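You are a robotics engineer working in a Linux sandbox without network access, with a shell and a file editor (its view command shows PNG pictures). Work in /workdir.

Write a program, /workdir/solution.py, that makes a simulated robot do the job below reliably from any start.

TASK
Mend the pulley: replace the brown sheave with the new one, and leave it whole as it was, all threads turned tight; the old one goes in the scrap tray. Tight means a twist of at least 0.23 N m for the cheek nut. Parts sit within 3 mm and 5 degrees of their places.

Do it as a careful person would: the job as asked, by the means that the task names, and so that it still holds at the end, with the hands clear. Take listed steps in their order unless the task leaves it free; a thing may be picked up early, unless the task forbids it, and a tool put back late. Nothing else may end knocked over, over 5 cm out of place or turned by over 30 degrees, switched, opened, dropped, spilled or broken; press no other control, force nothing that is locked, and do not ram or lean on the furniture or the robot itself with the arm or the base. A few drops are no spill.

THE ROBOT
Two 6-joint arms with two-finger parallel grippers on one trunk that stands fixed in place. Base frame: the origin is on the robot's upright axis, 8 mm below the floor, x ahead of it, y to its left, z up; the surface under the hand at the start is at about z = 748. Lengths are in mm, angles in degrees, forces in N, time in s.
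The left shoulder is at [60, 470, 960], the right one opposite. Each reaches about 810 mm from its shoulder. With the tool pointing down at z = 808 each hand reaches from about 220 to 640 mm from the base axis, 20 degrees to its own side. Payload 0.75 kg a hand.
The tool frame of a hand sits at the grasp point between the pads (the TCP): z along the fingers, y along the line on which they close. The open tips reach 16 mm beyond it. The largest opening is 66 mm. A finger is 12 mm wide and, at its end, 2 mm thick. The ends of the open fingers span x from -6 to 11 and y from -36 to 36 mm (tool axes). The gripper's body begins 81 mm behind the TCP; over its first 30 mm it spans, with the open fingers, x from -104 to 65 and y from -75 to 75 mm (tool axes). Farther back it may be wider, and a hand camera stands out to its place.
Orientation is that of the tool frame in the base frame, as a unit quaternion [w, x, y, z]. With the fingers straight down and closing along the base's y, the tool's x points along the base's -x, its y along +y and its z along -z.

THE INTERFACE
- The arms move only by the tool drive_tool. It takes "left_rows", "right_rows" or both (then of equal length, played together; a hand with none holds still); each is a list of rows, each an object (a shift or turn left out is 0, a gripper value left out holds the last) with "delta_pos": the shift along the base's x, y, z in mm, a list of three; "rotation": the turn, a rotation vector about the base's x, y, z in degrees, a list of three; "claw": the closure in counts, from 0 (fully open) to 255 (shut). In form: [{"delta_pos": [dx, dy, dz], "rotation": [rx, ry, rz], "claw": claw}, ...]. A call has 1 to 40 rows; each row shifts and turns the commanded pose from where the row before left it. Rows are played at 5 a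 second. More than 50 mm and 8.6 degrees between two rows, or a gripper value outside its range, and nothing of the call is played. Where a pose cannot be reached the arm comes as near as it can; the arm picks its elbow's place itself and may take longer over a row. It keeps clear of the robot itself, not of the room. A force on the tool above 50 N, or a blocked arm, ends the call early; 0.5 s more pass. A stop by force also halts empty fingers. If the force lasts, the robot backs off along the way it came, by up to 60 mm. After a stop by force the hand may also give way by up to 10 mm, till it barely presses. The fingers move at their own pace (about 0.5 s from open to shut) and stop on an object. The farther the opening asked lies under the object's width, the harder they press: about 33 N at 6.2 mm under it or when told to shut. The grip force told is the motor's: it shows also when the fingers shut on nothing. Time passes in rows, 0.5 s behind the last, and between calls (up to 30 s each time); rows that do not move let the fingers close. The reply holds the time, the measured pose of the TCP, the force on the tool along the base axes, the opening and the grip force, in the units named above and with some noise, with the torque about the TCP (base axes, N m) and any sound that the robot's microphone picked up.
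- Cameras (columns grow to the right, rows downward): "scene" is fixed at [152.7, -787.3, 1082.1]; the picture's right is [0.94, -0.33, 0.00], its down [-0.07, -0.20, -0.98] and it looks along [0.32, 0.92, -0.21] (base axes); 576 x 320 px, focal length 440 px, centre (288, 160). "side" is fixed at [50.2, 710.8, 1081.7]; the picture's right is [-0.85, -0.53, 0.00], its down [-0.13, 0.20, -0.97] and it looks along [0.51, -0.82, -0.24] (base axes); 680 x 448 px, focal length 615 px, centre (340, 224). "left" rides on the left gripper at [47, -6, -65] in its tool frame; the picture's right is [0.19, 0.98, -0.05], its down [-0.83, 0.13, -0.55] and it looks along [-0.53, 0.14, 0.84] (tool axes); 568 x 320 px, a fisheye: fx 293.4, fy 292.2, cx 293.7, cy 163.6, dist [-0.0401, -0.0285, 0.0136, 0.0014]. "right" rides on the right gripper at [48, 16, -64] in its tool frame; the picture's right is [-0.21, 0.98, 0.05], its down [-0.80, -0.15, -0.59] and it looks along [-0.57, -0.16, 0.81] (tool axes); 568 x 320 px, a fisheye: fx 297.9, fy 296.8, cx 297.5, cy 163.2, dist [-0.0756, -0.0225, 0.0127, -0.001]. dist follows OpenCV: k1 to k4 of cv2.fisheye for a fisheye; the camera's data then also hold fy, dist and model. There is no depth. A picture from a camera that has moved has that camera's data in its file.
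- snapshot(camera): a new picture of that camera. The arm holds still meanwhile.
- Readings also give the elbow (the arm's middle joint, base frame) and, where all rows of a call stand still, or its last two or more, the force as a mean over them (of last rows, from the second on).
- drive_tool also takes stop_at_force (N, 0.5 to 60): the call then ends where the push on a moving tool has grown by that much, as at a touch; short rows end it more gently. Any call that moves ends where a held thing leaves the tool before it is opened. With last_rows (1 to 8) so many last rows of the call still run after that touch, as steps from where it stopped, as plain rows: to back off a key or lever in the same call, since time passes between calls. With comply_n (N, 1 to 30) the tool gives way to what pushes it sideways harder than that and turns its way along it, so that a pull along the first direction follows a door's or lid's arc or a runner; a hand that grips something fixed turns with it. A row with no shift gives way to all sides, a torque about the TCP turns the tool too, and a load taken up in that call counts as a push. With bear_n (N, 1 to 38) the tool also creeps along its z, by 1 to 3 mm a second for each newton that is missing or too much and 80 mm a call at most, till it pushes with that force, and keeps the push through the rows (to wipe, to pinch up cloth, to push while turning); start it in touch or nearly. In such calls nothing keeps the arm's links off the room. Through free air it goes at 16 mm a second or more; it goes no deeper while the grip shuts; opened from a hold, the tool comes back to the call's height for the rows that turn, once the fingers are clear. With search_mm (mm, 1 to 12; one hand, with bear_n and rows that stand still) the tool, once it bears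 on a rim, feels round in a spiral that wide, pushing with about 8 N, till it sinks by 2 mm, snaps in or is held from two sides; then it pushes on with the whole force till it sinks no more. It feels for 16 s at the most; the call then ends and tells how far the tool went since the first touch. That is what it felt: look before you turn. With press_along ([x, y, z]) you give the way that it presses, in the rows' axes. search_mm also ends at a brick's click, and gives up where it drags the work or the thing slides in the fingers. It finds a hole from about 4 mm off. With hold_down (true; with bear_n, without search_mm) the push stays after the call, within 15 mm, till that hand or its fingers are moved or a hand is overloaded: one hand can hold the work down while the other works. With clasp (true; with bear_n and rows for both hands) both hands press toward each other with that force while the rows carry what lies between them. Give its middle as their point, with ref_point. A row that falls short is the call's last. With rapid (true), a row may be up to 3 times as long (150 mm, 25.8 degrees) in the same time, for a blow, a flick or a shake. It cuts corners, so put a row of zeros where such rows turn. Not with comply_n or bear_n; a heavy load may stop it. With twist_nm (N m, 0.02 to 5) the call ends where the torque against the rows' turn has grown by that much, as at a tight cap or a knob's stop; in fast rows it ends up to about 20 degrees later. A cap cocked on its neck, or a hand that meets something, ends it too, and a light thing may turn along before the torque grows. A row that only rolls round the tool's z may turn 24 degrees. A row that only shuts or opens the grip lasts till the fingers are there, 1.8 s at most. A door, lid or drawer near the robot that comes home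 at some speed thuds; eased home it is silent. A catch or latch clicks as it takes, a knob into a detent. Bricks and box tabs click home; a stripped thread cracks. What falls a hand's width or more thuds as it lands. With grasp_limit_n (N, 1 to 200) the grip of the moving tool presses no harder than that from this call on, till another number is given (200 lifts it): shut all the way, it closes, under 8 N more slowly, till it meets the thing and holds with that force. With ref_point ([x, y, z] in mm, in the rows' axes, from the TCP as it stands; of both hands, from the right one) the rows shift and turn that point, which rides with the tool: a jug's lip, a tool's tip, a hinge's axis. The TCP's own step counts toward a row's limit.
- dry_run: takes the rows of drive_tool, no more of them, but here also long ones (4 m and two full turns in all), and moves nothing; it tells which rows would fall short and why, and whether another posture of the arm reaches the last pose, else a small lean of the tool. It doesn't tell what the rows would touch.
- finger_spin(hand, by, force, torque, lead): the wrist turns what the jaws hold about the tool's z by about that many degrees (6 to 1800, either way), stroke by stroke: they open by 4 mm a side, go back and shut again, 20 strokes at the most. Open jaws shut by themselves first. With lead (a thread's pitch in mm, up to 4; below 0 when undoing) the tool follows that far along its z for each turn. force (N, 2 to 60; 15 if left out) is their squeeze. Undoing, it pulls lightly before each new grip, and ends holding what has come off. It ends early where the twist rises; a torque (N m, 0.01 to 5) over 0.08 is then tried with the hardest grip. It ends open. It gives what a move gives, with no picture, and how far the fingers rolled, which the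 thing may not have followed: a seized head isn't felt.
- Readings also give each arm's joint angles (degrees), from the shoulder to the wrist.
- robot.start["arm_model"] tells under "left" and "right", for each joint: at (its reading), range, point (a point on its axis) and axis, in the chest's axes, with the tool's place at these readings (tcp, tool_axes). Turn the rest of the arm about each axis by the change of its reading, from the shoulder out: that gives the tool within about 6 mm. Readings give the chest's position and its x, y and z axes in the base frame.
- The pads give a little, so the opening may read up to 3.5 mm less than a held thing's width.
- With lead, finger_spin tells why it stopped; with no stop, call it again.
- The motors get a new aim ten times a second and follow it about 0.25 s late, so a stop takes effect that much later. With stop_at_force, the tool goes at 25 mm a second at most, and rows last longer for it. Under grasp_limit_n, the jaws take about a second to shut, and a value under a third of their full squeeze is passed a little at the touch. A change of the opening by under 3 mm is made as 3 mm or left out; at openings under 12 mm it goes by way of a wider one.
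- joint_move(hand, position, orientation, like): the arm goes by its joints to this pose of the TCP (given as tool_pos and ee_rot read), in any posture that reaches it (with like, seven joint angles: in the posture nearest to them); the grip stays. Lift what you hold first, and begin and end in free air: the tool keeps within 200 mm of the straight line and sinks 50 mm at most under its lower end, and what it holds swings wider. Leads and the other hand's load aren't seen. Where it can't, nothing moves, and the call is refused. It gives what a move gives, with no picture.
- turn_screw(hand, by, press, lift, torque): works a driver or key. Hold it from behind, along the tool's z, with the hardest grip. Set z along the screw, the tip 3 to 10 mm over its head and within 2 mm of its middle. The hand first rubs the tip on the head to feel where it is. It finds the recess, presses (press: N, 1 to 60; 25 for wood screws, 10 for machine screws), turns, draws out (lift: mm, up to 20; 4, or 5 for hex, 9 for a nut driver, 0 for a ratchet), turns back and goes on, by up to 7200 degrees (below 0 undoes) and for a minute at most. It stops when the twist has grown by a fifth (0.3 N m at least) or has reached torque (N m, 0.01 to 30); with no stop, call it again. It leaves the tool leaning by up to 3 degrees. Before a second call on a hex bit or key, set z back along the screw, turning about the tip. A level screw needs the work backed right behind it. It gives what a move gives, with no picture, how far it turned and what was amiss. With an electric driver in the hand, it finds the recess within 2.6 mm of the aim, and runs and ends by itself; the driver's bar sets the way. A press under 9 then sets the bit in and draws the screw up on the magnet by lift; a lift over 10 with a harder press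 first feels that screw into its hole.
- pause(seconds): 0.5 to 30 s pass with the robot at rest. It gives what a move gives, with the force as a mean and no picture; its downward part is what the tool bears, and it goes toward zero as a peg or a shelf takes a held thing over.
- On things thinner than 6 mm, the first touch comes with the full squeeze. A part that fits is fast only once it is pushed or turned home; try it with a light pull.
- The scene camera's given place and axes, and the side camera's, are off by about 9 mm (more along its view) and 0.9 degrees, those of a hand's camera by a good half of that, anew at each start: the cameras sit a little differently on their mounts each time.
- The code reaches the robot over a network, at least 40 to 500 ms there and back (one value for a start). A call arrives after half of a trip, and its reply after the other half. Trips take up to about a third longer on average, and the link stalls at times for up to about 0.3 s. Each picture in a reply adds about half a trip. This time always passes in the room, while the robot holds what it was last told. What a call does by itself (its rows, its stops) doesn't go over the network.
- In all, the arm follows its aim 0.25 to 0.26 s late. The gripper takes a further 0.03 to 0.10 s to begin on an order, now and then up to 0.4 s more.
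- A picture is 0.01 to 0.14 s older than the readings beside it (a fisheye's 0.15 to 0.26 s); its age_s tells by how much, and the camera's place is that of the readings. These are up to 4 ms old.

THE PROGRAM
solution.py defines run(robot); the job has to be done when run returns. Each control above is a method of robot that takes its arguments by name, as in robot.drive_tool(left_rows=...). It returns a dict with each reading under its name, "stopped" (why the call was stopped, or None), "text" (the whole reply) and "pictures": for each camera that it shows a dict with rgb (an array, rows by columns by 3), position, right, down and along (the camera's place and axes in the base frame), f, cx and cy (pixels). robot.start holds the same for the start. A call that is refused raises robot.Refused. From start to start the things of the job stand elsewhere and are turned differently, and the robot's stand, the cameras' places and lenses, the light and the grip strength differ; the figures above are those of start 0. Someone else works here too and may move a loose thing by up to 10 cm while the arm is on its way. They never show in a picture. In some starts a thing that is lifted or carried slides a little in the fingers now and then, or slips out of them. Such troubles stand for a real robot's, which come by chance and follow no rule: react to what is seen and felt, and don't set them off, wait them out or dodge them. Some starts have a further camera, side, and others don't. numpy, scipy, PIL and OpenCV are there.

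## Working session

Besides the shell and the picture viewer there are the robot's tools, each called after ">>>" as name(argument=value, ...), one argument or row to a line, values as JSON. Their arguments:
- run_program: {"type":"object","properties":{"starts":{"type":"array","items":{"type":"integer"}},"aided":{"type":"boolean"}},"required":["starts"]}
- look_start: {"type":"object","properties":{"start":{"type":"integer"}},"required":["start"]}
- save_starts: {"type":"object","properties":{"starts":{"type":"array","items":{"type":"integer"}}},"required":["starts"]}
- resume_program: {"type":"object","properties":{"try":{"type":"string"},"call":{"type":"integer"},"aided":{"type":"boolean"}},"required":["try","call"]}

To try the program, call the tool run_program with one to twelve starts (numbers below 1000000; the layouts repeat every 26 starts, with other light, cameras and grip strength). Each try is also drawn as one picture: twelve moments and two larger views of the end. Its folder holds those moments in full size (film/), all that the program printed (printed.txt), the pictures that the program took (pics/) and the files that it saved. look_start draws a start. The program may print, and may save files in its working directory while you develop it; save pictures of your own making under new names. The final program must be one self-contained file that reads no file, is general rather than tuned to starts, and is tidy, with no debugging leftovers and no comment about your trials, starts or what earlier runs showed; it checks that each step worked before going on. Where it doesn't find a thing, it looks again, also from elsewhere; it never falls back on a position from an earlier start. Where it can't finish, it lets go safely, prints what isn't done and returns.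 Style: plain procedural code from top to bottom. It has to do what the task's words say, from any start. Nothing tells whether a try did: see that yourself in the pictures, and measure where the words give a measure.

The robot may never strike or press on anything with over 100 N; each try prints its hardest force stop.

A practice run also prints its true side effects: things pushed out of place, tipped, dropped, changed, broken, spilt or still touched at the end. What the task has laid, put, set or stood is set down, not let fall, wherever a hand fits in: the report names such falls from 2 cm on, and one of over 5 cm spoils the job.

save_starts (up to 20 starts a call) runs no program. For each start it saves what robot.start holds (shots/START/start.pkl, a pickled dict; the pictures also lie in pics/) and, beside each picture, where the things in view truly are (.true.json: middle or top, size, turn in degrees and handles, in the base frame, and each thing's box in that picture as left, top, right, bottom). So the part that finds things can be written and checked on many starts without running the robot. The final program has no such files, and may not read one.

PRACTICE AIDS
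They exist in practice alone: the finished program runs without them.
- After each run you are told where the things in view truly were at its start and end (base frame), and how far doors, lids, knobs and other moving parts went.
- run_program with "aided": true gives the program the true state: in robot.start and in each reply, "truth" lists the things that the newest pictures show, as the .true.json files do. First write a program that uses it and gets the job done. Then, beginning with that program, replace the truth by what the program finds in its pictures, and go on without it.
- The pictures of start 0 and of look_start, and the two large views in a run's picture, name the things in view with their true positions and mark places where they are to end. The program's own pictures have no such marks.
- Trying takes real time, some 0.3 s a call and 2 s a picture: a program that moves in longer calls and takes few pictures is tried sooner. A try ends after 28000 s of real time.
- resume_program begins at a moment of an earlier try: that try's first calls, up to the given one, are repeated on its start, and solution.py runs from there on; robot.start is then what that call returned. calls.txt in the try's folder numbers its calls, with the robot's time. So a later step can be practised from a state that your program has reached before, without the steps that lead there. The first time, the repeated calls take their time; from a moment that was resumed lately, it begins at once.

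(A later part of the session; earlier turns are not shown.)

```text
truly, at the end (base frame, mm): new sheave middle [468.0, 30.0, 772.0], turned 103.0 degrees; divider disc middle [468.0, 30.0, 786.0], turned 81.0 degrees; black sheave middle [468.0, 30.0, 800.0], turned -97.0 degrees; lifting eye middle [465.0, -79.0, 786.0], turned -91.0 degrees; upper cheek middle [467.0, -2.0, 818.0], turned -92.0 degrees; cheek nut middle [103.0, 154.0, 54.0], turned 103.0 degrees; cheek nut middle [412.0, -193.0, 746.0], turned -111.0 degrees; brown sheave middle [474.0, -284.0, 756.0], turned -142.0 degrees; pulley scrap top [475.0, -284.0, 746.0], turned -45.0 degrees; pulley spanner middle [354.0, -274.0, 755.0], turned -91.0 degrees; pulley parts board middle [425.0, -276.0, 742.0], turned -92.0 degrees; scrap tray middle [475.0, -284.0, 757.0], turned -45.0 degrees; pulley parts board middle [448.0, 253.0, 741.0], turned -90.0 degrees; green work t-shirt middle [465.0, 548.0, 773.0], its own corners (two of the hem, then the upper outer ends) [[330.0, 595.0, 734.0], [465.0, 567.0, 734.0], [379.0, 470.0, 735.0], [397.0, 629.0, 734.0]], the middle of its top edge [604.0, 537.0, 742.0], 13% lying open; pulley frame middle [467.0, -2.0, 792.0], turned -91.0 degrees; pulley jig middle [466.0, -19.0, 747.0], turned -91.0 degrees
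The divider slipped from the fingers.
The divider is not where it should be; searching for it.
The divider slipped from the fingers.
The divider is not where it should be; searching for it.
The divider slipped from the fingers.
The divider is not where it should be; searching for it.
The divider slipped from the fingers.
The divider is not where it should be; searching for it.
The divider slipped from the fingers.
The divider is not where it should be; searching for it.
The divider slipped from the fingers.
The divider is not where it should be; searching for it.
The divider slipped from the fingers.
The divider is not where it should be; searching for it.
The divider slipped from the fingers.
The divider is not where it should be; searching for it.
The divider slipped from the fingers.
The divider is not where it should be; searching for it.
The divider slipped from the fingers.
The divider is not where it should be; searching for it.
The upper cheek slipped from the fingers.
The upper cheek is not where it should be; searching for it.
Not finished: test over after 10 drops. Still to do: tighten the nuts; line up the lifting eye.
drops 10

start 405: the program ran to its end; ended at 1979 s after 1122 calls; force stops 0; side effects: wj pulley divider was dropped, not set down; picture: runs/030_start405/film.png
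truly, at the start (base frame, mm): new sheave middle [397.0, 235.0, 756.0], turned -38.0 degrees; divider disc middle [450.0, 49.0, 790.0], turned -93.0 degrees; black sheave middle [450.0, 49.0, 804.0], turned -93.0 degrees; lifting eye middle [445.0, -60.0, 790.0], turned -93.0 degrees; upper cheek middle [448.0, 17.0, 823.0], turned -93.0 degrees; cheek nut middle [450.0, 49.0, 823.0], turned -93.0 degrees; cheek nut middle [446.0, -31.0, 825.0], turned -10.0 degrees; brown sheave middle [450.0, 49.0, 776.0], turned -93.0 degrees; pulley scrap top [452.0, -280.0, 750.0], turned 39.0 degrees; pulley frame middle [448.0, 17.0, 796.0], turned -93.0 degrees; pulley jig middle [448.0, 0.0, 752.0], turned -93.0 degrees; pulley parts board middle [437.0, 303.0, 746.0], turned -91.0 degrees; pulley spanner middle [342.0, -260.0, 759.0], turned -90.0 degrees; pulley parts board middle [412.0, -260.0, 747.0], turned -90.0 degrees; scrap tray middle [452.0, -280.0, 761.0], turned 39.0 degrees
truly, at the end (base frame, mm): new sheave middle [451.0, 50.0, 776.0], turned -50.0 degrees; divider disc middle [451.0, 50.0, 790.0], turned -170.0 degrees; black sheave middle [451.0, 50.0, 804.0], turned -91.0 degrees; lifting eye middle [444.0, -59.0, 790.0], turned -94.0 degrees; upper cheek middle [261.0, 29.0, 745.0], turned -41.0 degrees; cheek nut middle [282.0, 100.0, 741.0], turned 88.0 degrees; cheek nut middle [406.0, -182.0, 750.0], turned 7.0 degrees; brown sheave middle [452.0, -282.0, 760.0], turned 162.0 degrees; pulley scrap top [452.0, -280.0, 750.0], turned 39.0 degrees; pulley spanner middle [342.0, -260.0, 759.0], turned -90.0 degrees; scrap tray middle [452.0, -280.0, 761.0], turned 39.0 degrees; pulley parts board middle [412.0, -260.0, 747.0], turned -90.0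 degrees; pulley parts board middle [437.0, 303.0, 746.0], turned -91.0 degrees; green work t-shirt middle [459.0, 572.0, 778.0], its own corners (two of the hem, then the upper outer ends) [[325.0, 621.0, 739.0], [460.0, 590.0, 738.0], [370.0, 499.0, 740.0], [393.0, 653.0, 738.0]], the middle of its top edge [598.0, 557.0, 746.0], 13% lying open; pulley frame middle [449.0, 17.0, 796.0], turned -94.0 degrees; pulley jig middle [448.0, 0.0, 752.0], turned -93.0 degrees
The upper cheek slipped from the fingers.
The upper cheek is not where it should be; searching for it.
The divider slipped from the fingers.
The divider is not where it should be; searching for it.
The divider slipped from the fingers.
The divider is not where it should be; searching for it.
The divider slipped from the fingers.
The divider is not where it should be; searching for it.
The divider slipped from the fingers.
The divider is not where it should be; searching for it.
The divider slipped from the fingers.
The divider is not where it should be; searching for it.
The divider slipped from the fingers.
The divider is not where it should be; searching for it.
The divider slipped from the fingers.
The divider is not where it should be; searching for it.
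The divider slipped from the fingers.
The divider is not where it should be; searching for it.
The divider slipped from the fingers.
The divider is not where it should be; searching for it.
The upper cheek slipped from the fingers.
The upper cheek is not where it should be; searching for it.
Not finished: the upper cheek could not be brought to the pulley. Still to do: build the pulley up with the new sheave; tighten the nuts; line up the lifting eye.
drops 11

start 407: the program ran to its end; ended at 1177 s after 564 calls; force stops 0; side effects: wj pulley cheek was dropped, not set down; picture: runs/030_start407/film.png
truly, at the start (base frame, mm): new sheave middle [331.0, 116.0, 761.0], turned 87.0 degrees; divider disc middle [420.0, -10.0, 795.0], turned -93.0 degrees; black sheave middle [420.0, -10.0, 809.0], turned -93.0 degrees; lifting eye middle [415.0, -119.0, 795.0], turned -93.0 degrees; upper cheek middle [419.0, -42.0, 827.0], turned -93.0 degrees; cheek nut middle [420.0, -10.0, 829.0], turned 82.0 degrees; cheek nut middle [416.0, -90.0, 831.0], turned -164.0 degrees; brown sheave middle [420.0, -10.0, 781.0], turned -93.0 degrees; pulley scrap top [481.0, -342.0, 755.0], turned 147.0 degrees; pulley frame middle [419.0, -42.0, 801.0], turned -93.0 degrees; pulley spanner middle [350.0, -345.0, 764.0], turned -90.0 degrees; pulley jig middle [418.0, -59.0, 756.0], turned -93.0 degrees; pulley parts board middle [420.0, -344.0, 751.0], turned -90.0 degrees; pulley parts board middle [438.0, 202.0, 750.0], turned -94.0 degrees; scrap tray middle [481.0, -342.0, 766.0], turned 147.0 degrees; leaflet middle [711.0, -107.0, 875.0], turned -88.0 degrees
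truly, at the end (base frame, mm): new sheave middle [331.0, 116.0, 761.0], turned 87.0 degrees; divider disc middle [420.0, -53.0, 785.0], turned -51.0 degrees; black sheave middle [526.0, -108.0, 752.0], turned -103.0 degrees; lifting eye middle [413.0, -120.0, 795.0], turned -97.0 degrees; upper cheek middle [285.0, -70.0, 749.0], turned -91.0 degrees; cheek nut middle [333.0, -183.0, 746.0], turned 137.0 degrees; cheek nut middle [172.0, -51.0, 54.0], turned 97.0 degrees; brown sheave middle [419.0, -10.0, 781.0], turned -92.0 degrees; pulley scrap top [481.0, -342.0, 755.0], turned 147.0 degrees; pulley spanner middle [350.0, -344.0, 764.0], turned -90.0 degrees; pulley parts board middle [420.0, -344.0, 751.0], turned -90.0 degrees; pulley parts board middle [438.0, 202.0, 750.0], turned -94.0 degrees; scrap tray middle [481.0, -342.0, 766.0], turned 147.0 degrees; green work t-shirt middle [434.0, 482.0, 783.0], its own corners (two of the hem, then the upper outer ends) [[299.0, 528.0, 744.0], [434.0, 500.0, 743.0], [347.0, 407.0, 745.0], [366.0, 562.0, 743.0]], the middle of its top edge [573.0, 471.0, 751.0], 13% lying open; pulley frame middle [418.0, -43.0, 801.0], turned -92.0 degrees; pulley jig middle [418.0, -59.0, 756.0], turned -93.0 degrees
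The upper cheek slipped from the fingers.
The upper cheek is not where it should be; searching for it.
The divider slipped from the fingers.
The divider slipped from the fingers.
The divider is not where it should be; searching for it.
The divider slipped from the fingers.
The divider is not where it should be; searching for it.
The divider slipped from the fingers.
The divider slipped from the fingers.
The divider is not where it should be; searching for it.
The divider slipped from the fingers.
The divider is not where it should be; searching for it.
Not finished: the divider could not be brought to the pulley. Still to do: take the pulley apart; put the brown sheave in the scrap tray; build the pulley up with the new sheave; tighten the nuts; line up the lifting eye.
drops 6

start 409: the program ran to its end; ended at 1055 s after 616 calls; force stops 0; side effects: wj pulley divider was dropped, not set down; picture: runs/030_start409/film.png
truly, at the start (base frame, mm): new sheave middle [468.0, 188.0, 755.0], turned 39.0 degrees; divider disc middle [416.0, -91.0, 789.0], turned -78.0 degrees; black sheave middle [416.0, -91.0, 803.0], turned -78.0 degrees; lifting eye middle [440.0, -198.0, 789.0], turned -78.0 degrees; upper cheek middle [423.0, -122.0, 821.0], turned -78.0 degrees; cheek nut middle [416.0, -91.0, 822.0], turned -78.0 degrees; cheek nut middle [434.0, -169.0, 822.0], turned 36.0 degrees; brown sheave middle [416.0, -91.0, 775.0], turned -78.0 degrees; pulley scrap top [448.0, -404.0, 749.0], turned 112.0 degrees; pulley frame middle [423.0, -122.0, 795.0], turned -78.0 degrees; scrap tray middle [448.0, -404.0, 760.0], turned 112.0 degrees; pulley jig middle [427.0, -139.0, 750.0], turned -78.0 degrees; pulley spanner middle [313.0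, -407.0, 758.0], turned -96.0 degrees; pulley parts board middle [383.0, -414.0, 745.0], turned -96.0 degrees; pulley parts board middle [491.0, 158.0, 744.0], turned -98.0 degrees; leaflet middle [765.0, -201.0, 868.0], turned -80.0 degrees
truly, at the end (base frame, mm): new sheave middle [468.0, 188.0, 755.0], turned 39.0 degrees; divider disc middle [488.0, -107.0, 758.0], turned -67.0 degrees; black sheave middle [281.0, -73.0, 746.0], turned -57.0 degrees; lifting eye middle [441.0, -196.0, 792.0], turned -70.0 degrees; upper cheek middle [290.0, -201.0, 743.0], turned -63.0 degrees; cheek nut middle [365.0, 7.0, 740.0], turned 91.0 degrees; cheek nut middle [376.0, -329.0, 749.0], turned 112.0 degrees; brown sheave middle [417.0, -90.0, 778.0], turned -80.0 degrees; pulley scrap top [448.0, -404.0, 749.0], turned 112.0 degrees; pulley spanner middle [313.0, -407.0, 758.0], turned -96.0 degrees; pulley parts board middle [383.0, -414.0, 745.0], turned -96.0 degrees; scrap tray middle [448.0, -404.0, 760.0], turned 112.0 degrees; pulley parts board middle [491.0, 158.0, 744.0], turned -98.0 degrees; green work t-shirt middle [494.0, 416.0, 777.0], its own corners (two of the hem, then the upper outer ends) [[364.0, 475.0, 737.0], [496.0, 434.0, 737.0], [400.0, 350.0, 738.0], [434.0, 502.0, 737.0]], the middle of its top edge [631.0, 390.0, 745.0], 13% lying open; pulley frame middle [423.0, -122.0, 798.0], turned -81.0 degrees; pulley jig middle [427.0, -139.0, 750.0], turned -78.0 degrees
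The upper cheek slipped from the fingers.
The divider slipped from the fingers.
The divider slipped from the fingers.
The divider is not where it should be; searching for it.
The divider slipped from the fingers.
The divider is not where it should be; searching for it.
The divider slipped from the fingers.
The divider is not where it should be; searching for it.
The divider slipped from the fingers.
The divider is not where it should be; searching for it.
The divider slipped from the fingers.
The divider is not where it should be; searching for it.
Not finished: the divider was not found. Still to do: take the pulley apart; put the brown sheave in the scrap tray; build the pulley up with the new sheave; tighten the nuts; line up the lifting eye.
drops 7

start 410: the program ran to its end; ended at 2692 s after 1404 calls; force stops 0; side effects: none; picture: runs/030_start410/film.png
truly, at the start (base frame, mm): new sheave middle [385.0, 102.0, 754.0], turned 96.0 degrees; divider disc middle [425.0, -69.0, 788.0], turned -85.0 degrees; black sheave middle [425.0, -69.0, 802.0], turned -85.0 degrees; lifting eye middle [435.0, -178.0, 788.0], turned -85.0 degrees; upper cheek middle [428.0, -101.0, 821.0], turned -85.0 degrees; cheek nut middle [425.0, -69.0, 821.0], turned -85.0 degrees; cheek nut middle [433.0, -148.0, 822.0], turned 28.0 degrees; brown sheave middle [425.0, -69.0, 774.0], turned -85.0 degrees; pulley scrap top [455.0, -430.0, 748.0], turned -144.0 degrees; scrap tray middle [455.0, -430.0, 759.0], turned -144.0 degrees; pulley spanner middle [335.0, -410.0, 757.0], turned -90.0 degrees; pulley parts board middle [405.0, -410.0, 745.0], turned -90.0 degrees; pulley frame middle [428.0, -101.0, 794.0], turned -85.0 degrees; pulley jig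 middle [430.0, -118.0, 750.0], turned -85.0 degrees; pulley parts board middle [482.0, 144.0, 744.0], turned -97.0 degrees; leaflet middle [729.0, -276.0, 868.0], turned -101.0 degrees
truly, at the end (base frame, mm): new sheave middle [426.0, -69.0, 774.0], turned 65.0 degrees; divider disc middle [426.0, -68.0, 788.0], turned 39.0 degrees; black sheave middle [426.0, -69.0, 802.0], turned -86.0 degrees; lifting eye middle [427.0, -177.0, 788.0], turned -100.0 degrees; upper cheek middle [485.0, -155.0, 768.0], turned -97.0 degrees; cheek nut middle [468.0, -255.0, 739.0], turned 5.0 degrees; cheek nut middle [365.0, -257.0, 739.0], turned -175.0 degrees; brown sheave middle [457.0, -431.0, 758.0], turned -157.0 degrees; pulley scrap top [454.0, -433.0, 748.0], turned -144.0 degrees; pulley spanner middle [335.0, -410.0, 757.0], turned -90.0 degrees; scrap tray middle [454.0, -433.0, 759.0], turned -144.0 degrees; pulley parts board middle [405.0, -410.0, 745.0], turned -90.0 degrees; pulley parts board middle [482.0, 144.0, 744.0], turned -97.0 degrees; pulley frame middle [428.0, -101.0, 794.0], turned -86.0 degrees; green work t-shirt middle [494.0, 420.0, 777.0], its own corners (two of the hem, then the upper outer ends) [[364.0, 478.0, 737.0], [497.0, 438.0, 737.0], [401.0, 353.0, 738.0], [433.0, 506.0, 736.0]], the middle of its top edge [632.0, 397.0, 744.0], 13% lying open; pulley jig middle [430.0, -118.0, 750.0], turned -85.0 degrees
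The upper cheek slipped from the fingers.
The upper cheek slipped from the fingers.
The upper cheek is not where it should be; searching for it.
The divider slipped from the fingers.
The divider is not where it should be; searching for it.
The divider slipped from the fingers.
The divider is not where it should be; searching for it.
The divider slipped from the fingers.
The divider is not where it should be; searching for it.
The divider slipped from the fingers.
The divider slipped from the fingers.
The divider is not where it should be; searching for it.
The divider slipped from the fingers.
The divider is not where it should be; searching for it.
The divider slipped from the fingers.
The divider is not where it should be; searching for it.
The divider slipped from the fingers.
The divider slipped from the fingers.
The divider is not where it should be; searching for it.
The upper cheek slipped from the fingers.
The upper cheek is not where it should be; searching for it.
The upper cheek slipped from the fingers.
The upper cheek is not where it should be; searching for it.
The upper cheek is not where it should be; searching for it.
The upper cheek slipped from the fingers.
The upper cheek is not where it should be; searching for it.
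The upper cheek is not where it should be; searching for it.
Not finished: the upper cheek was not found. Still to do: build the pulley up with the new sheave; tighten the nuts; line up the lifting eye.
drops 14

start 412: the program ran to its end; ended at 1812 s after 881 calls; force stops 0; side effects: wj pulley sheave worn was dropped, not set down; picture: runs/030_start412/film.png
truly, at the start (base frame, mm): new sheave middle [350.0, 348.0, 761.0], turned 73.0 degrees; divider disc middle [512.0, 185.0, 795.0], turned -84.0 degrees; black sheave middle [512.0, 185.0, 809.0], turned -84.0 degrees; lifting eye middle [524.0, 76.0, 795.0], turned -84.0 degrees; upper cheek middle [516.0, 153.0, 827.0], turned -84.0 degrees; cheek nut middle [512.0, 185.0, 828.0], turned -84.0 degrees; cheek nut middle [521.0, 105.0, 828.0], turned -84.0 degrees; brown sheave middle [512.0, 185.0, 781.0], turned -84.0 degrees; pulley scrap top [546.0, -125.0, 755.0], turned -97.0 degrees; pulley spanner middle [435.0, -135.0, 764.0], turned -90.0 degrees; pulley parts board middle [505.0, -135.0, 751.0], turned -90.0 degrees; scrap tray middle [546.0, -125.0, 766.0], turned -97.0 degrees; pulley frame middle [516.0, 153.0, 801.0], turned -84.0 degrees; pulley jig middle [517.0, 136.0, 756.0], turned -84.0 degrees; pulley parts board middle [456.0, 404.0, 750.0], turned -85.0 degrees
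truly, at the end (base frame, mm): 
The upper cheek slipped from the fingers.
The upper cheek is not where it should be; searching for it.
The upper cheek slipped from the fingers.
The upper cheek is not where it should be; searching for it.
The divider slipped from the fingers.
The divider is not where it should be; searching for it.
The divider slipped from the fingers.
The divider is not where it should be; searching for it.
The divider slipped from the fingers.
The divider is not where it should be; searching for it.
The divider slipped from the fingers.
The divider is not where it should be; searching for it.
The divider slipped from the fingers.
The divider is not where it should be; searching for it.
The divider slipped from the fingers.
The divider is not where it should be; searching for it.
The divider slipped from the fingers.
The divider is not where it should be; searching for it.
Not finished: the divider could not be brought to the pulley. Still to do: take the pulley apart; put the brown sheave in the scrap tray; build the pulley up with the new sheave; tighten the nuts; line up the lifting eye.
drops 8

start 420: the program ran to its end; ended at 1594 s after 1095 calls; force stops 0; side effects: none; picture: runs/030_start420/film.png
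truly, at the start (base frame, mm): new sheave middle [327.0, 193.0, 751.0], turned -148.0 degrees; divider disc middle [427.0, -40.0, 785.0], turned -76.0 degrees; black sheave middle [427.0, -40.0, 799.0], turned -76.0 degrees; lifting eye middle [454.0, -146.0, 785.0], turned -76.0 degrees; upper cheek middle [435.0, -72.0, 817.0], turned -76.0 degrees; cheek nut middle [427.0, -40.0, 818.0], turned -76.0 degrees; cheek nut middle [447.0, -118.0, 818.0], turned -76.0 degrees; brown sheave middle [427.0, -40.0, 771.0], turned -76.0 degrees; pulley scrap top [493.0, -366.0, 745.0], turned 174.0 degrees; pulley frame middle [435.0, -72.0, 791.0], turned -76.0 degrees; pulley parts board middle [442.0, 198.0, 740.0], turned -88.0 degrees; pulley jig middle [439.0, -88.0, 746.0], turned -76.0 degrees; pulley spanner middle [369.0, -357.0, 753.0], turned -96.0 degrees; pulley parts board middle [439.0, -365.0, 741.0], turned -96.0 degrees; scrap tray middle [493.0, -366.0, 756.0], turned 174.0 degrees; leaflet middle [727.0, -163.0, 864.0], turned -85.0 degrees
truly, at the end (base frame, mm): new sheave middle [426.0, -40.0, 771.0], turned -162.0 degrees; divider disc middle [426.0, -40.0, 785.0], turned -53.0 degrees; black sheave middle [427.0, -40.0, 799.0], turned -73.0 degrees; lifting eye middle [458.0, -145.0, 784.0], turned -69.0 degrees; upper cheek middle [435.0, -71.0, 817.0], turned -75.0 degrees; cheek nut middle [346.0, 38.0, 736.0], turned 94.0 degrees; cheek nut middle [434.0, -278.0, 745.0], turned -26.0 degrees; brown sheave middle [489.0, -366.0, 755.0], turned -74.0 degrees; pulley scrap top [492.0, -366.0, 745.0], turned 174.0 degrees; pulley spanner middle [369.0, -357.0, 753.0], turned -96.0 degrees; pulley parts board middle [442.0, 198.0, 740.0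], turned -88.0 degrees; pulley parts board middle [439.0, -365.0, 741.0], turned -96.0 degrees; scrap tray middle [492.0, -366.0, 756.0], turned 174.0 degrees; green work t-shirt middle [443.0, 469.0, 773.0], its own corners (two of the hem, then the upper outer ends) [[307.0, 513.0, 733.0], [443.0, 488.0, 733.0], [357.0, 393.0, 734.0], [373.0, 548.0, 733.0]], the middle of its top edge [582.0, 460.0, 741.0], 13% lying open; pulley frame middle [435.0, -71.0, 791.0], turned -75.0 degrees; pulley jig middle [439.0, -88.0, 746.0], turned -76.0 degrees
The divider slipped from the fingers.
The divider is not where it should be; searching for it.
The divider slipped from the fingers.
The divider is not where it should be; searching for it.
The divider slipped from the fingers.
The divider is not where it should be; searching for it.
The divider slipped from the fingers.
The divider is not where it should be; searching for it.
The divider slipped from the fingers.
The divider is not where it should be; searching for it.
The divider slipped from the fingers.
The divider is not where it should be; searching for it.
The divider slipped from the fingers.
The divider is not where it should be; searching for it.
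The divider slipped from the fingers.
The divider is not where it should be; searching for it.
The divider slipped from the fingers.
The divider is not where it should be; searching for it.
The upper cheek slipped from the fingers.
The upper cheek is not where it should be; searching for it.
Not finished: test over after 9 drops. Still to do: tighten the nuts; line up the lifting eye.
drops 9

start 423: the program ran to its end; ended at 1795 s after 1147 calls; force stops 0; side effects: none; picture: runs/030_start423/film.png
truly, at the start (base frame, mm): new sheave middle [471.0, 88.0, 754.0], turned -29.0 degrees; divider disc middle [508.0, -55.0, 788.0], turned -92.0 degrees; black sheave middle [508.0, -55.0, 802.0], turned -92.0 degrees; lifting eye middle [504.0, -165.0, 788.0], turned -92.0 degrees; upper cheek middle [507.0, -88.0, 820.0], turned -92.0 degrees; cheek nut middle [508.0, -55.0, 823.0], turned -101.0 degrees; cheek nut middle [505.0, -135.0, 823.0], turned -150.0 degrees; brown sheave middle [508.0, -55.0, 774.0], turned -92.0 degrees; pulley scrap top [558.0, -364.0, 748.0], turned -97.0 degrees; pulley parts board middle [477.0, 180.0, 743.0], turned -95.0 degrees; pulley frame middle [507.0, -88.0, 794.0], turned -92.0 degrees; pulley jig middle [506.0, -105.0, 749.0], turned -92.0 degrees; pulley spanner middle [424.0, -369.0, 756.0], turned -93.0 degrees; pulley parts board middle [494.0, -373.0, 744.0], turned -93.0 degrees; scrap tray middle [558.0, -364.0, 759.0], turned -97.0 degrees
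truly, at the end (base frame, mm): new sheave middle [509.0, -56.0, 774.0], turned -54.0 degrees; divider disc middle [509.0, -55.0, 788.0], turned 106.0 degrees; black sheave middle [509.0, -55.0, 802.0], turned -88.0 degrees; lifting eye middle [504.0, -165.0, 787.0], turned -90.0 degrees; upper cheek middle [507.0, -88.0, 820.0], turned -94.0 degrees; cheek nut middle [397.0, 17.0, 739.0], turned -32.0 degrees; cheek nut middle [467.0, -313.0, 748.0], turned -133.0 degrees; brown sheave middle [557.0, -366.0, 758.0], turned -122.0 degrees; pulley scrap top [558.0, -364.0, 748.0], turned -97.0 degrees; pulley spanner middle [424.0, -369.0, 756.0], turned -93.0 degrees; pulley parts board middle [477.0, 180.0, 743.0], turned -95.0 degrees; pulley parts board middle [494.0, -373.0, 744.0], turned -93.0 degrees; scrap tray middle [558.0, -364.0, 759.0], turned -97.0 degrees; green work t-shirt middle [505.0, 450.0, 776.0], its own corners (two of the hem, then the upper outer ends) [[371.0, 500.0, 736.0], [506.0, 468.0, 736.0], [416.0, 378.0, 737.0], [439.0, 532.0, 736.0]], the middle of its top edge [644.0, 435.0, 744.0], 13% lying open; pulley frame middle [507.0, -88.0, 794.0], turned -93.0 degrees; pulley jig middle [506.0, -105.0, 749.0], turned -92.0 degrees
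The upper cheek slipped from the fingers.
The upper cheek is not where it should be; searching for it.
The divider slipped from the fingers.
The divider is not where it should be; searching for it.
The divider slipped from the fingers.
The divider is not where it should be; searching for it.
The divider slipped from the fingers.
The divider is not where it should be; searching for it.
The divider slipped from the fingers.
The divider is not where it should be; searching for it.
The divider slipped from the fingers.
The divider slipped from the fingers.
The divider is not where it should be; searching for it.
The divider slipped from the fingers.
The divider is not where it should be; searching for it.
The divider slipped from the fingers.
The divider is not where it should be; searching for it.
The divider slipped from the fingers.
The divider is not where it should be; searching for it.
The divider slipped from the fingers.
The divider is not where it should be; searching for it.
The divider slipped from the fingers.
The divider is not where it should be; searching for it.
The divider slipped from the fingers.
The divider is not where it should be; searching for it.
The divider slipped from the fingers.
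The divider is not where it should be; searching for it.
The upper cheek slipped from the fingers.
The upper cheek is not where it should be; searching for it.
Not finished: test over after 14 drops. Still to do: tighten the nuts; line up the lifting eye.
drops 14

start 424: the program ran to its end; ended at 837 s after 401 calls; force stops 0; side effects: wj pulley divider was dropped, not set down; picture: runs/030_start424/film.png
truly, at the start (base frame, mm): new sheave middle [335.0, 284.0, 757.0], turned -23.0 degrees; divider disc middle [464.0, 171.0, 791.0], turned -75.0 degrees; black sheave middle [464.0, 171.0, 805.0], turned -75.0 degrees; lifting eye middle [492.0, 65.0, 791.0], turned -75.0 degrees; upper cheek middle [472.0, 139.0, 823.0], turned -75.0 degrees; cheek nut middle [464.0, 171.0, 824.0], turned -75.0 degrees; cheek nut middle [484.0, 93.0, 824.0], turned -75.0 degrees; brown sheave middle [464.0, 171.0, 777.0], turned -75.0 degrees; pulley scrap top [502.0, -142.0, 751.0], turned 76.0 degrees; pulley parts board middle [431.0, 405.0, 746.0], turned -81.0 degrees; pulley frame middle [472.0, 139.0, 797.0], turned -75.0 degrees; pulley spanner middle [402.0, -156.0, 760.0], turned -84.0 degrees; pulley jig middle [477.0, 123.0, 752.0], turned -75.0 degrees; pulley parts board middle [471.0, -149.0, 747.0], turned -85.0 degrees; scrap tray middle [502.0, -142.0, 762.0], turned 76.0 degrees; green work t-shirt middle [419.0, 659.0, 779.0], its own corners (two of the hem, then the upper outer ends) [[279.0, 690.0, 739.0], [417.0, 677.0, 739.0], [340.0, 575.0, 740.0], [342.0, 731.0, 739.0]], the middle of its top edge [558.0, 664.0, 747.0], 13% lying open
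truly, at the end (base frame, mm): new sheave middle [336.0, 285.0, 757.0], turned -23.0 degrees; divider disc middle [412.0, 349.0, 771.0], turned -78.0 degrees; black sheave middle [407.0, 343.0, 757.0], turned -56.0 degrees; lifting eye middle [493.0, 66.0, 791.0], turned -74.0 degrees; upper cheek middle [338.0, 148.0, 745.0], turned -96.0 degrees; brown sheave middle [463.0, 171.0, 777.0], turned -74.0 degrees; pulley scrap top [502.0, -142.0, 751.0], turned 76.0 degrees; pulley spanner middle [402.0, -156.0, 760.0], turned -84.0 degrees; pulley parts board middle [431.0, 407.0, 746.0], turned -81.0 degrees; pulley parts board middle [471.0, -149.0, 747.0], turned -85.0 degrees; scrap tray middle [502.0, -142.0, 762.0], turned 76.0 degrees; green work t-shirt middle [419.0, 659.0, 779.0], its own corners (two of the hem, then the upper outer ends) [[279.0, 690.0, 739.0], [417.0, 677.0, 739.0], [340.0, 575.0, 740.0], [342.0, 731.0, 739.0]], the middle of its top edge [558.0, 664.0, 747.0], 13% lying open; pulley frame middle [472.0, 140.0, 797.0], turned -75.0 degrees; pulley jig middle [477.0, 123.0, 752.0], turned -75.0 degrees
The upper cheek slipped from the fingers.
The upper cheek is not where it should be; searching for it.
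The upper sheave slipped from the fingers.
The upper sheave is not where it should be; searching for it.
The divider slipped from the fingers.
The divider is not where it should be; searching for it.
Not finished: the divider was not found. Still to do: take the pulley apart; put the brown sheave in the scrap tray; build the pulley up with the new sheave; tighten the nuts; line up the lifting eye.
drops 2
```

```bash
cd /workdir
grep -v stroke runs/030_start1015/out.txt | cut -c1-210 | sed -n '20,95p'
```

```text
[43] calibrated 17 0.88 [445.27 39.49 830.01] -70.29 [-0.8 -0.1 -0.2 0.7 0.7 -2. -2.2 -0.9 1.2 -0.1 0.2 -0.1] [ 0.1 -0.3 -0.1 0.5 -1.4 2.7 3.8 -2.2 -8.4 0.3 -0.5 0. ]
[56] hunt new sheave 0.82 [322.34 250.83 771.31]
[59] part new sheave left 12 0.75 1.0 [ 1.8 -11.9 5.5] [-0. -0.] 0.8 1.69 8.84
[61] part new sheave left 6 0.89 1.0 [ 0.2 -0.1 -0.1] [-0. 0.] 0.9 1.34 8.77
[61] spot lower sheave [319.27 -2.51 753.01] 11.25 0.0
[61] spot upper cheek [389.27 323.49 753.01] 15.18 0.0
[61] spot upper sheave [399.27 185.49 753.01] 10.56 0.0
[61] spot divider [313.27 73.49 753.01] 11.8 0.0
[61] spot nut by the eye [345.27 -64.51 753.01] 3.89 0.0
[61] spot nut over the sheaves [343.27 165.49 753.01] 6.61 0.0
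[61] ===== undo 158.6
[61] truth pulley frame (((452.0 6.0 806.0) -71.0 0))
[61] truth lifting eye (((477.0 -67.0 800.0) -71.0 1))
[64] pulley right 0.76 0.94 [ 0.48 0.6 -0.1 ] 0.1
[66] nut nut by the eye -50 (0.92 0.06 18.76)
[66] truth cheek nut (((441.0 37.0 833.0) -71.0 0) ((467.0 -39.0 833.0) -71.0 0))
[71] broke 0.13 16.1 120
[120] pulley right 0.79 0.88 [ 9.26 20.29 0.32] -1.36
[122] nut nut by the eye -50 (0.62 0.87 26.14)
[124] nut nut by the eye 50 (0.62 0.31 26.92)
[126] nut nut by the eye 0 (0.67 -0.06 26.79)
[126] truth cheek nut (((449.0 54.0 837.0) -70.0 2) ((476.0 -22.0 834.0) -3.0 2))
[132] broke 0.09 16.1 60
[227] pulley right 0.71 0.95 [0.97 4.12 0.12] 0.49
[229] nut nut by the eye -50 (0.49 -2.5 42.07)
[231] nut nut by the eye 50 (0.54 8.82 14.96)
[233] nut nut by the eye 0 (0.64 9.01 15.59)
[235] nut nut by the eye 100 (0.56 8.58 16.7)
[237] nut nut by the eye -100 (0.92 12.3 16.03)
[237] truth cheek nut (((450.0 58.0 837.0) -69.0 3) ((478.0 -17.0 842.0) -74.0 3))
[239] pulley right 0.74 0.97 [ 0.35 -0.08 0.12] -0.04
[247] take nut by the eye right [0.1 0.2 0.5] 16.4 lean 21.0 roll -39.4
[250] hold nut by the eye 0.92 0.68 [-4.09 -0.16 -2.06] [ 0.47 -2.64 0.07] 16.4
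[260] sink [0.9 1.2 0.3] 3.0
[260] put nut by the eye bench 0.32 0.32 0.44 571.5
[263] part nut by the eye right 15 0.94 1.0 [-0.5 0.6 -0.1] [-0. -0.] 0.94 -1.33 0.18
[263] ===== undo 576.8
[263] truth pulley frame (((460.0 28.0 808.0) -70.0 3))
[263] truth lifting eye (((502.0 -2.0 800.0) 29.0 3))
[266] pulley left 0.85 0.95 [-0.99 -1.47 0.53] 0.63
[268] nut nut over the sheaves -50 (0.77 2.64 19.47)
[270] nut nut over the sheaves 50 (0.44 0.98 25.6)
[270] truth cheek nut (((450.0 58.0 837.0) -69.0 3) ((342.0 -65.0 751.0) -90.0 0))
[274] broke -0.11 16.1 240
[295] pulley left 0.36 0.91 [-22.12 -6.57 -0.06] 22.91
[297] pulley left 0.8 1.0 [-21.39 -6.99 -0.15] 38.99
[299] nut nut over the sheaves -50 (0.62 5.22 40.83)
[301] nut nut over the sheaves 50 (0.82 7.63 41.62)
[301] truth cheek nut (((430.0 54.0 839.0) 70.0 6) ((342.0 -65.0 751.0) -90.0 0))
[305] broke -0.04 16.1 240
[316] pulley left 0.48 0.91 [ 0.09 -4.29 0.05] 16.19
[318] pulley left 0.58 0.97 [ 0.07 -4.48 0.05] 15.95
[320] nut nut over the sheaves -50 (0.46 9.63 56.86)
[322] nut nut over the sheaves 50 (0.38 4.72 8.13)
[324] nut nut over the sheaves 0 (0.41 10.79 0.34)
[326] nut nut over the sheaves 100 (0.59 7.7 5.88)
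[328] nut nut over the sheaves -100 (0.41 12.95 19.55)
[330] pulley left 0.43 0.91 [-0.02 0.18 0.02] 0.04
[332] pulley left 0.56 1.0 [ 0.98 -0.76 0.13] -0.12
[334] nut nut over the sheaves -50 (0.44 1.73 14.84)
[336] nut nut over the sheaves 50 (0.36 12.22 11.33)
[338] nut nut over the sheaves 0 (0.36 5.14 37.78)
[340] nut nut over the sheaves 100 (0.62 8.02 11.43)
[342] nut nut over the sheaves -100 (0.38 9.99 33.44)
[344] hunt nut over the sheaves 0.61 [435.05 56.61 845.77]
[346] part nut over the sheaves left 12 0.92 1.0 [-0.7 1. 2.3] [0.01 0.22] 0.92 0.0 92.04
[348] part nut over the sheaves left 6 0.94 1.0 [0.1 0. 1. ] [0.02 0.05] 0.94 0.0 92.99
[350] part nut over the sheaves left 25 0.94 1.0 [0.1 2. 2.6] [0.02 0.08] 0.94 0.0 95.55
[353] part nut over the sheaves left 10 0.94 1.0 [-0. -0.5 -1.2] [0.1 0.08] 0.94 0.0 94.35
[360] take nut over the sheaves left [ 0.5 -0.3 0.3] 16.4 lean 4.8 roll -61.5
[362] !! drive_tool {'stopped': 'stopped in row 11 (left hand): the held thing left the tool; the commanded pose is now the measured one'}
[364] hold nut over the sheaves 0.36 0.44 [ 2.78 -0.03 1.71] [ 0.02 0.88 -0.01] 13.3
[365] !! drive_tool {'stopped': 'stopped in row 17 (left hand): the force on the tool passed its limit at 50 N (the readings are from after the stop); the commanded pose
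[369] sink [ 1.9 -1.4 64.8] 3.0
[370] hold nut over the sheaves 0.33 0.42 [-0.49 0.07 -0.19] [-0.02 0.06 0.01] 13.3
[370] put nut over the sheaves bench 64.8 64.8 0.57 804.8
```

```bash
cd /workdir && for s in 403 407 424; do echo == $s; grep -E 'spot nut|put nut|part nut|take nut|thud' runs/030_start$s/out.txt | cut -c1-150 | head -14; done; cat > /tmp/nutpath.py <<'EOF'
import pickle,sys,numpy as np
for s in sys.argv[2:]:
    L=pickle.load(open(f'/workdir/runs/{sys.argv[1]}_start{s}/log.pkl','rb'))
    last={}
    print('==',s)
    for i,(n,kw,r) in enumerate(L):
        for t in r.get('truth') or []:
            if t['name']=='cheek nut' and t['centre'][2]<790:
                key=tuple(np.round(np.array(t['centre'])/6))
                if key not in last: last[key]=1; print(i,r.get('clock'),t['centre'],t['tilt'])
EOF
python3 /tmp/nutpath.py 030 403 407 424 | head -40
```

```text
== 403
[61] spot nut by the eye [ 412.58 -191.7 740.93] 5.38 0.0
[61] spot nut over the sheaves [362.58 82.3 740.93] 5.43 0.0
[122] take nut by the eye right [-0.3 -0.2 -0.5] 16.5 lean 9.0 roll 5.7
[132] put nut by the eye bench 8.0 8.0 0.54 337.7
[135] part nut by the eye right 15 0.94 1.0 [-0.8 0.1 1. ] [-0. -0.] 0.94 0.56 8.98
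[206] take nut over the sheaves left [0.5 0. 0.8] 16.2 lean 12.0 roll 2.0
[218] put nut over the sheaves bench -0.05 -0.05 0.48 532.0
[221] part nut over the sheaves left 15 0.92 1.0 [ 0. -0.1 0. ] [0. 0.] 0.94 3.97 -0.01
[442] !! drive_tool {'heard': 'thud'}
[507] !! drive_tool {'heard': 'thud'}
[532] !! drive_tool {'heard': 'thud'}
[835] !! drive_tool {'heard': 'thud'}
[964] !! drive_tool {'heard': 'thud'}
== 407
[62] spot nut by the eye [269.94 -26.58 747.28] 9.72 0.0
[62] spot nut over the sheaves [ 331.94 -186.58 747.28] 11.65 0.0
[103] take nut by the eye right [ 0. -0.2 -0.4] 16.3 lean 0.0 roll 1.9
[116] put nut by the eye bench 2.07 2.07 0.21 307.1
[119] part nut by the eye right 15 0.94 1.0 [ 0.5 1.3 -1.8] [-0. -0.] 0.94 -3.49 0.3
[189] take nut over the sheaves right [-0.2 -0.1 1.3] 16.3 lean 9.0 roll 3.0
[200] put nut over the sheaves bench 0.32 0.32 0.6 505.4
[203] part nut over the sheaves right 15 0.94 1.0 [-0. 0.8 -0.1] [-0. 0.] 0.94 -1.63 0.19
[215] !! drive_tool {'heard': 'thud, thud'}
[310] !! drive_tool {'heard': 'thud'}
== 424
[63] spot nut by the eye [485.69 335.26 744.27] 7.39 0.0
[63] spot nut over the sheaves [465.69 421.26 744.27] 8.37 0.0
[113] take nut by the eye left [ 0.3 -0.3 -1. ] 16.4 lean 3.0 roll 0.9
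[122] put nut by the eye bench 11.08 11.08 0.43 291.2
[125] part nut by the eye left 15 0.94 1.0 [ 0.8 1.9 -2.1] [-0. 0.] 0.94 -3.43 9.0
[172] take nut over the sheaves left [-0.6 -0.1 0. ] 16.4 lean 0.0 roll 1.2
[180] put nut over the sheaves bench 11.07 11.07 0.33 419.1
[183] part nut over the sheaves left 15 0.94 1.0 [ 0.8 -0.5 -2. ] [-0. 0.] 0.94 -0.89 9.05
[293] !! drive_tool {'heard': 'thud'}
== 403
124 330.4 [409.0, -195.0, 763.0] 0
126 332.2 [408.0, -195.0, 750.0] 1
129 335.0 [411.0, -194.0, 746.0] 0
132 337.7 [412.0, -193.0, 746.0] 0
208 523.0 [358.0, 79.0, 762.0] 0
210 524.7 [360.0, 80.0, 752.0] 1
212 526.5 [361.0, 80.0, 744.0] 1
213 527.3 [360.0, 81.0, 741.0] 1
214 528.2 [361.0, 80.0, 739.0] 1
963 1615.5 [151.0, 112.0, 180.0] 69
964 1617.0 [103.0, 154.0, 54.0] 90
== 407
105 294.4 [268.0, -27.0, 770.0] 0
107 296.9 [267.0, -28.0, 756.0] 0
109 299.5 [269.0, -25.0, 757.0] 0
111 301.6 [269.0, -25.0, 752.0] 0
113 303.8 [269.0, -26.0, 746.0] 0
191 495.5 [330.0, -186.0, 769.0] 1
193 497.8 [331.0, -186.0, 758.0] 1
195 500.0 [331.0, -185.0, 751.0] 1
196 501.1 [331.0, -186.0, 747.0] 1
198 503.2 [333.0, -183.0, 746.0] 0
215 533.2 [169.0, -42.0, 55.0] 98
216 534.9 [172.0, -51.0, 54.0] 90
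== 424
115 285.4 [489.0, 329.0, 766.0] 0
117 287.1 [486.0, 329.0, 752.0] 1
118 288.1 [489.0, 327.0, 753.0] 1
119 288.9 [490.0, 327.0, 751.0] 1
123 292.6 [491.0, 330.0, 751.0] 0
174 414.4 [470.0, 415.0, 765.0] 1
176 415.9 [470.0, 414.0, 753.0] 1
177 416.7 [471.0, 414.0, 751.0] 1
178 417.6 [472.0, 414.0, 751.0] 0
```

```bash
cd /workdir && grep stroke runs/030_start1015/out.txt | cut -c1-120 | head -34; cat > /tmp/fr.py <<'EOF'
import pickle,sys,numpy as np
np.set_printoptions(suppress=True,precision=1,linewidth=200)
L=pickle.load(open(f'/workdir/runs/{sys.argv[1]}/log.pkl','rb'))
h=sys.argv[4]
for i in range(int(sys.argv[2]),int(sys.argv[3])):
    n,kw,r=L[i]
    T={t['name']:t for t in r.get('truth') or []}
    f=lambda k:(T[k]['centre'],T[k]['yaw'],T[k]['tilt']) if k in T else None
    if n!='snapshot': print(i,len(kw.get(h+'_rows',[])),np.array(r[h+'_tool_pos']),np.array(r[h+'_wrist_force']),r[h+'_opening'],f('pulley frame'),f('pulley jig'))
EOF
python3 /tmp/fr.py 030_start1015 66 104 right | cut -c1-170
```

```text
[73] stroke 0.56 14.3 [-6.9 6.6 0.3] [ 6. -5.7 0. ]
[75] stroke 1.06 14.7 [-6.8 5.4 -0.9] [ 6. -5.1 1.4]
[77] stroke 1.56 12.9 [-1.4 1.8 1.5] [ 6.6 -3.8 -1.8]
[79] stroke 2.06 12.9 [0.3 0.3 2. ] [ 6.2 -3.6 -2.3]
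[81] stroke 2.56 15.0 [0.7 0.7 1.6] [ 6.7 -5.9 -1.1]
[83] stroke 3.06 15.0 [-0.8 2.5 0.6] [ 6.3 -6.1 -2.1]
[85] stroke 3.56 14.7 [ 4.1 -3.9 -0.2] [ 5.3 -4.7 -1.4]
[87] stroke 4.06 14.3 [ 3.5 -4.6 -1.9] [ 3.7 -3.1 -1.3]
[89] stroke 4.56 14.3 [ 2.5 -1.7 -0.6] [ 2.8 -2.5 -0.8]
[91] stroke 5.06 14.3 [ 0.8 -1. -1.3] [ 2.8 -2.1 -0.2]
[93] stroke 5.56 14.3 [-0.6 1.3 1.1] [ 2.8 -2.2 -0.8]
[95] stroke 6.06 14.3 [ 1.1 -0.5 0.6] [ 2.4 -2.4 -1. ]
[97] stroke 6.56 14.0 [-0.6 0.4 0.3] [ 2.4 -2.7 -1.5]
[99] stroke 7.06 15.0 [-0.3 -0. -0.3] [ 2.2 -2.9 -1.5]
[101] stroke 7.56 15.0 [ 0. -0.6 -0.6] [ 1.3 -3.6 -6.5]
[103] stroke 8.06 15.0 [ 0.5 -0.5 -0.6] [ 1.4 -4. -6.3]
[105] stroke 8.56 15.0 [-0.7 0.1 0. ] [ 0.7 -4.4 -6.5]
[107] stroke 9.06 14.7 [ 1.2 -1.4 -0.1] [ 0.5 -3.5 -6.7]
[109] stroke 9.56 14.7 [ 0.4 -2.1 -1.2] [ 0.2 -3.1 -6.8]
[111] stroke 10.06 14.7 [ 0.5 -1. -0.2] [-0.3 -2. -6.2]
[113] stroke 10.56 15.0 [-0.3 0.3 0.1] [ 0.2 -2.4 -7.2]
[115] stroke 11.06 15.0 [-0.3 -0. -0.2] [-0.6 -2.3 -7. ]
[117] stroke 11.56 15.0 [0.2 0.2 0.1] [-0.5 -2.6 -7.3]
[134] stroke 0.19 16.4 [ 0.5 -0.5 -0. ] [ 0.7 -0.3 0.2]
[136] stroke 0.44 16.8 [ 0.6 0.4 -0.3] [ 0.4 -0.3 -0.2]
[138] stroke 0.69 16.4 [ 0.3 -1.5 -0.8] [ 0.6 -1.3 -0.6]
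[140] stroke 0.94 16.8 [ 0.2 -0.7 -0.2] [ 0.7 -1. -0.4]
[142] stroke 1.19 16.8 [-0.4 0.1 -0.6] [-0.3 -1. -0.9]
[144] stroke 1.44 16.4 [ 0.2 -0.6 0.2] [0.7 0.1 0.2]
[146] stroke 1.69 16.4 [ 0.2 0.8 -0.3] [ 0.5 0.3 -0.5]
[148] stroke 1.94 16.4 [-0.2 0.6 0.3] [ 0.1 -0.6 -0.1]
[150] stroke 2.19 16.4 [ 0.1 0.3 -0.3] [ 0. -0.7 -0.5]
[152] stroke 2.44 16.4 [-0.6 -0. 0.2] [ 0.1 -1. -0.2]
[154] stroke 2.69 16.8 [-0.5 -0.8 -0.9] [ 1.1 -1.4 -1.1]
67 14 [470.2 -43.  866.1] [-7.1 -6.8  1.4] 24.1 ([452.0, 6.0, 806.0], -71.0, 0) ([458.0, -10.0, 761.0], -71.0, 0)
68 3 [470.6 -42.3 858.6] [2.4 0.8 5.3] 24.1 ([452.0, 6.0, 806.0], -71.0, 0) ([458.0, -10.0, 761.0], -71.0, 0)
69 4 [470.4 -41.3 846.7] [5.  4.6 4.9] 24.1 ([452.0, 6.0, 806.0], -71.0, 0) ([458.0, -10.0, 761.0], -71.0, 0)
70 2 [469.8 -41.8 844.8] [17.6 17.4 -1.5] 24.1 ([452.0, 6.0, 806.0], -71.0, 0) ([458.0, -10.0, 761.0], -71.0, 0)
71 8 [468.9 -41.6 845.1] [-25.7 -23.   -0.1] 16.1 ([452.0, 5.0, 806.0], -70.0, 0) ([458.0, -10.0, 761.0], -71.0, 0)
72 10 [464.1 -35.9 846.7] [-21.4 -22.3   0.6] 24.1 ([462.0, 16.0, 806.0], -74.0, 0) ([466.0, -1.0, 761.0], -74.0, 0)
73 9 [475.8 -47.6 846.4] [-21.5 -22.2  -0.6] 14.3 ([461.0, 16.0, 806.0], -74.0, 0) ([466.0, -1.0, 761.0], -74.0, 0)
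74 10 [464.2 -37.1 846.1] [-23.3 -22.4  -2.5] 24.5 ([462.0, 16.0, 806.0], -74.0, 1) ([466.0, -1.0, 761.0], -74.0, 0)
75 9 [475.7 -46.9 848.2] [-21.8 -20.3  -0.8] 14.7 ([461.0, 16.0, 806.0], -74.0, 0) ([466.0, -1.0, 761.0], -74.0, 0)
76 10 [469.6 -40.7 849. ] [-23.5 -23.7  -0.5] 24.5 ([466.0, 16.0, 809.0], -74.0, 9) ([466.0, -1.0, 761.0], -74.0, 0)
77 9 [476.4 -45.7 845.5] [-20.9 -17.7  -3.2] 12.9 ([460.0, 14.0, 806.0], -74.0, 1) ([466.0, -1.0, 761.0], -74.0, 0)
78 10 [471.3 -42.2 850. ] [-21.9 -22.6   0.6] 24.8 ([468.0, 16.0, 810.0], -74.0, 11) ([466.0, -1.0, 761.0], -74.0, 0)
79 9 [476.  -45.5 845.5] [-18.1 -14.6  -1.9] 12.9 ([460.0, 14.0, 806.0], -74.0, 1) ([466.0, -1.0, 761.0], -74.0, 0)
80 10 [471.7 -41.8 850.1] [-24.1 -22.5   1.1] 23.8 ([468.0, 16.0, 810.0], -74.0, 11) ([466.0, -1.0, 761.0], -74.0, 0)
81 9 [476.5 -47.7 847.2] [-22.1 -20.7   0.2] 15.0 ([461.0, 15.0, 806.0], -74.0, 0) ([466.0, -1.0, 761.0], -74.0, 0)
82 10 [470.2 -40.  849.6] [-18.2 -16.9   2.6] 24.8 ([467.0, 16.0, 810.0], -74.0, 10) ([466.0, -1.0, 761.0], -74.0, 0)
83 9 [476.  -48.  846.8] [-23.3 -19.8  -0.5] 15.0 ([461.0, 15.0, 806.0], -74.0, 0) ([466.0, -1.0, 761.0], -74.0, 0)
84 10 [475.  -46.4 849.3] [-14.5 -16.9   1.4] 23.8 ([467.0, 24.0, 810.0], -74.0, 10) ([466.0, -1.0, 761.0], -74.0, 0)
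85 9 [475.1 -46.6 847.9] [-22.8 -19.8  -1.8] 14.7 ([461.0, 22.0, 808.0], -73.0, 2) ([466.0, -1.0, 761.0], -74.0, 0)
86 10 [474.4 -47.1 848.1] [-20.5 -25.3  -0.1] 24.5 ([474.0, 26.0, 813.0], -74.0, 21) ([466.0, -1.0, 761.0], -74.0, 0)
87 9 [473.5 -44.9 848.5] [-23.2 -20.7  -0.8] 14.3 ([459.0, 24.0, 808.0], -71.0, 2) ([466.0, -1.0, 761.0], -74.0, 0)
88 10 [473.4 -44.2 849.9] [-17.5 -20.7  -0.6] 24.5 ([463.0, 26.0, 809.0], -70.0, 7) ([466.0, -1.0, 761.0], -74.0, 0)
89 9 [472.6 -44.3 849.5] [-22.2 -19.9   0.8] 14.3 ([459.0, 24.0, 808.0], -70.0, 2) ([466.0, -1.0, 761.0], -74.0, 0)
90 10 [471.8 -43.5 849.7] [-20.8 -24.2  -1.3] 24.1 ([463.0, 26.0, 809.0], -70.0, 7) ([466.0, -1.0, 761.0], -74.0, 0)
91 9 [472.6 -44.  850.6] [-23.2 -20.5  -0.2] 14.3 ([459.0, 24.0, 808.0], -70.0, 2) ([466.0, -1.0, 761.0], -74.0, 0)
92 10 [470.4 -41.2 852.6] [-21.  -24.8   0.8] 24.1 ([461.0, 25.0, 809.0], -70.0, 4) ([466.0, -1.0, 761.0], -74.0, 0)
93 9 [472.6 -44.1 850.6] [-23.1 -20.3  -0.4] 14.3 ([459.0, 24.0, 808.0], -70.0, 2) ([466.0, -1.0, 761.0], -74.0, 0)
94 10 [472.1 -43.  852.6] [-21.2 -24.2   0.8] 24.1 ([461.0, 25.0, 809.0], -70.0, 4) ([466.0, -1.0, 761.0], -74.0, 0)
95 9 [472.2 -44.3 850.9] [-23.  -20.8  -1.2] 14.3 ([459.0, 24.0, 808.0], -70.0, 2) ([466.0, -1.0, 761.0], -74.0, 0)
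96 10 [470.4 -42.1 852.8] [-20.9 -23.6  -0.5] 24.1 ([461.0, 25.0, 809.0], -70.0, 4) ([466.0, -1.0, 761.0], -74.0, 0)
97 9 [472.2 -44.6 850.9] [-23.5 -20.2  -0.5] 14.0 ([459.0, 24.0, 808.0], -70.0, 2) ([466.0, -1.0, 761.0], -74.0, 0)
98 10 [470.7 -42.5 852.7] [-21.5 -24.4   0.6] 24.1 ([461.0, 25.0, 809.0], -70.0, 4) ([466.0, -1.0, 761.0], -74.0, 0)
99 9 [472.  -44.7 851.4] [-22.9 -20.9  -1.9] 15.0 ([459.0, 24.0, 808.0], -70.0, 2) ([466.0, -1.0, 761.0], -74.0, 0)
100 10 [471.  -43.1 852.9] [-19.7 -23.2  -0.4] 23.8 ([460.0, 25.0, 808.0], -70.0, 3) ([466.0, -1.0, 761.0], -74.0, 0)
101 9 [471.1 -45.5 846.9] [-22.9 -20.1  -0.7] 15.0 ([459.0, 24.0, 808.0], -70.0, 2) ([466.0, -1.0, 761.0], -74.0, 0)
102 10 [471.5 -43.  853.4] [-20.4 -23.9  -0.8] 24.8 ([461.0, 25.0, 809.0], -70.0, 4) ([466.0, -1.0, 761.0], -74.0, 0)
103 9 [471.2 -45.9 847.6] [-22.8 -20.4  -1.2] 15.0 ([459.0, 24.0, 808.0], -70.0, 2) ([466.0, -1.0, 761.0], -74.0, 0)
```

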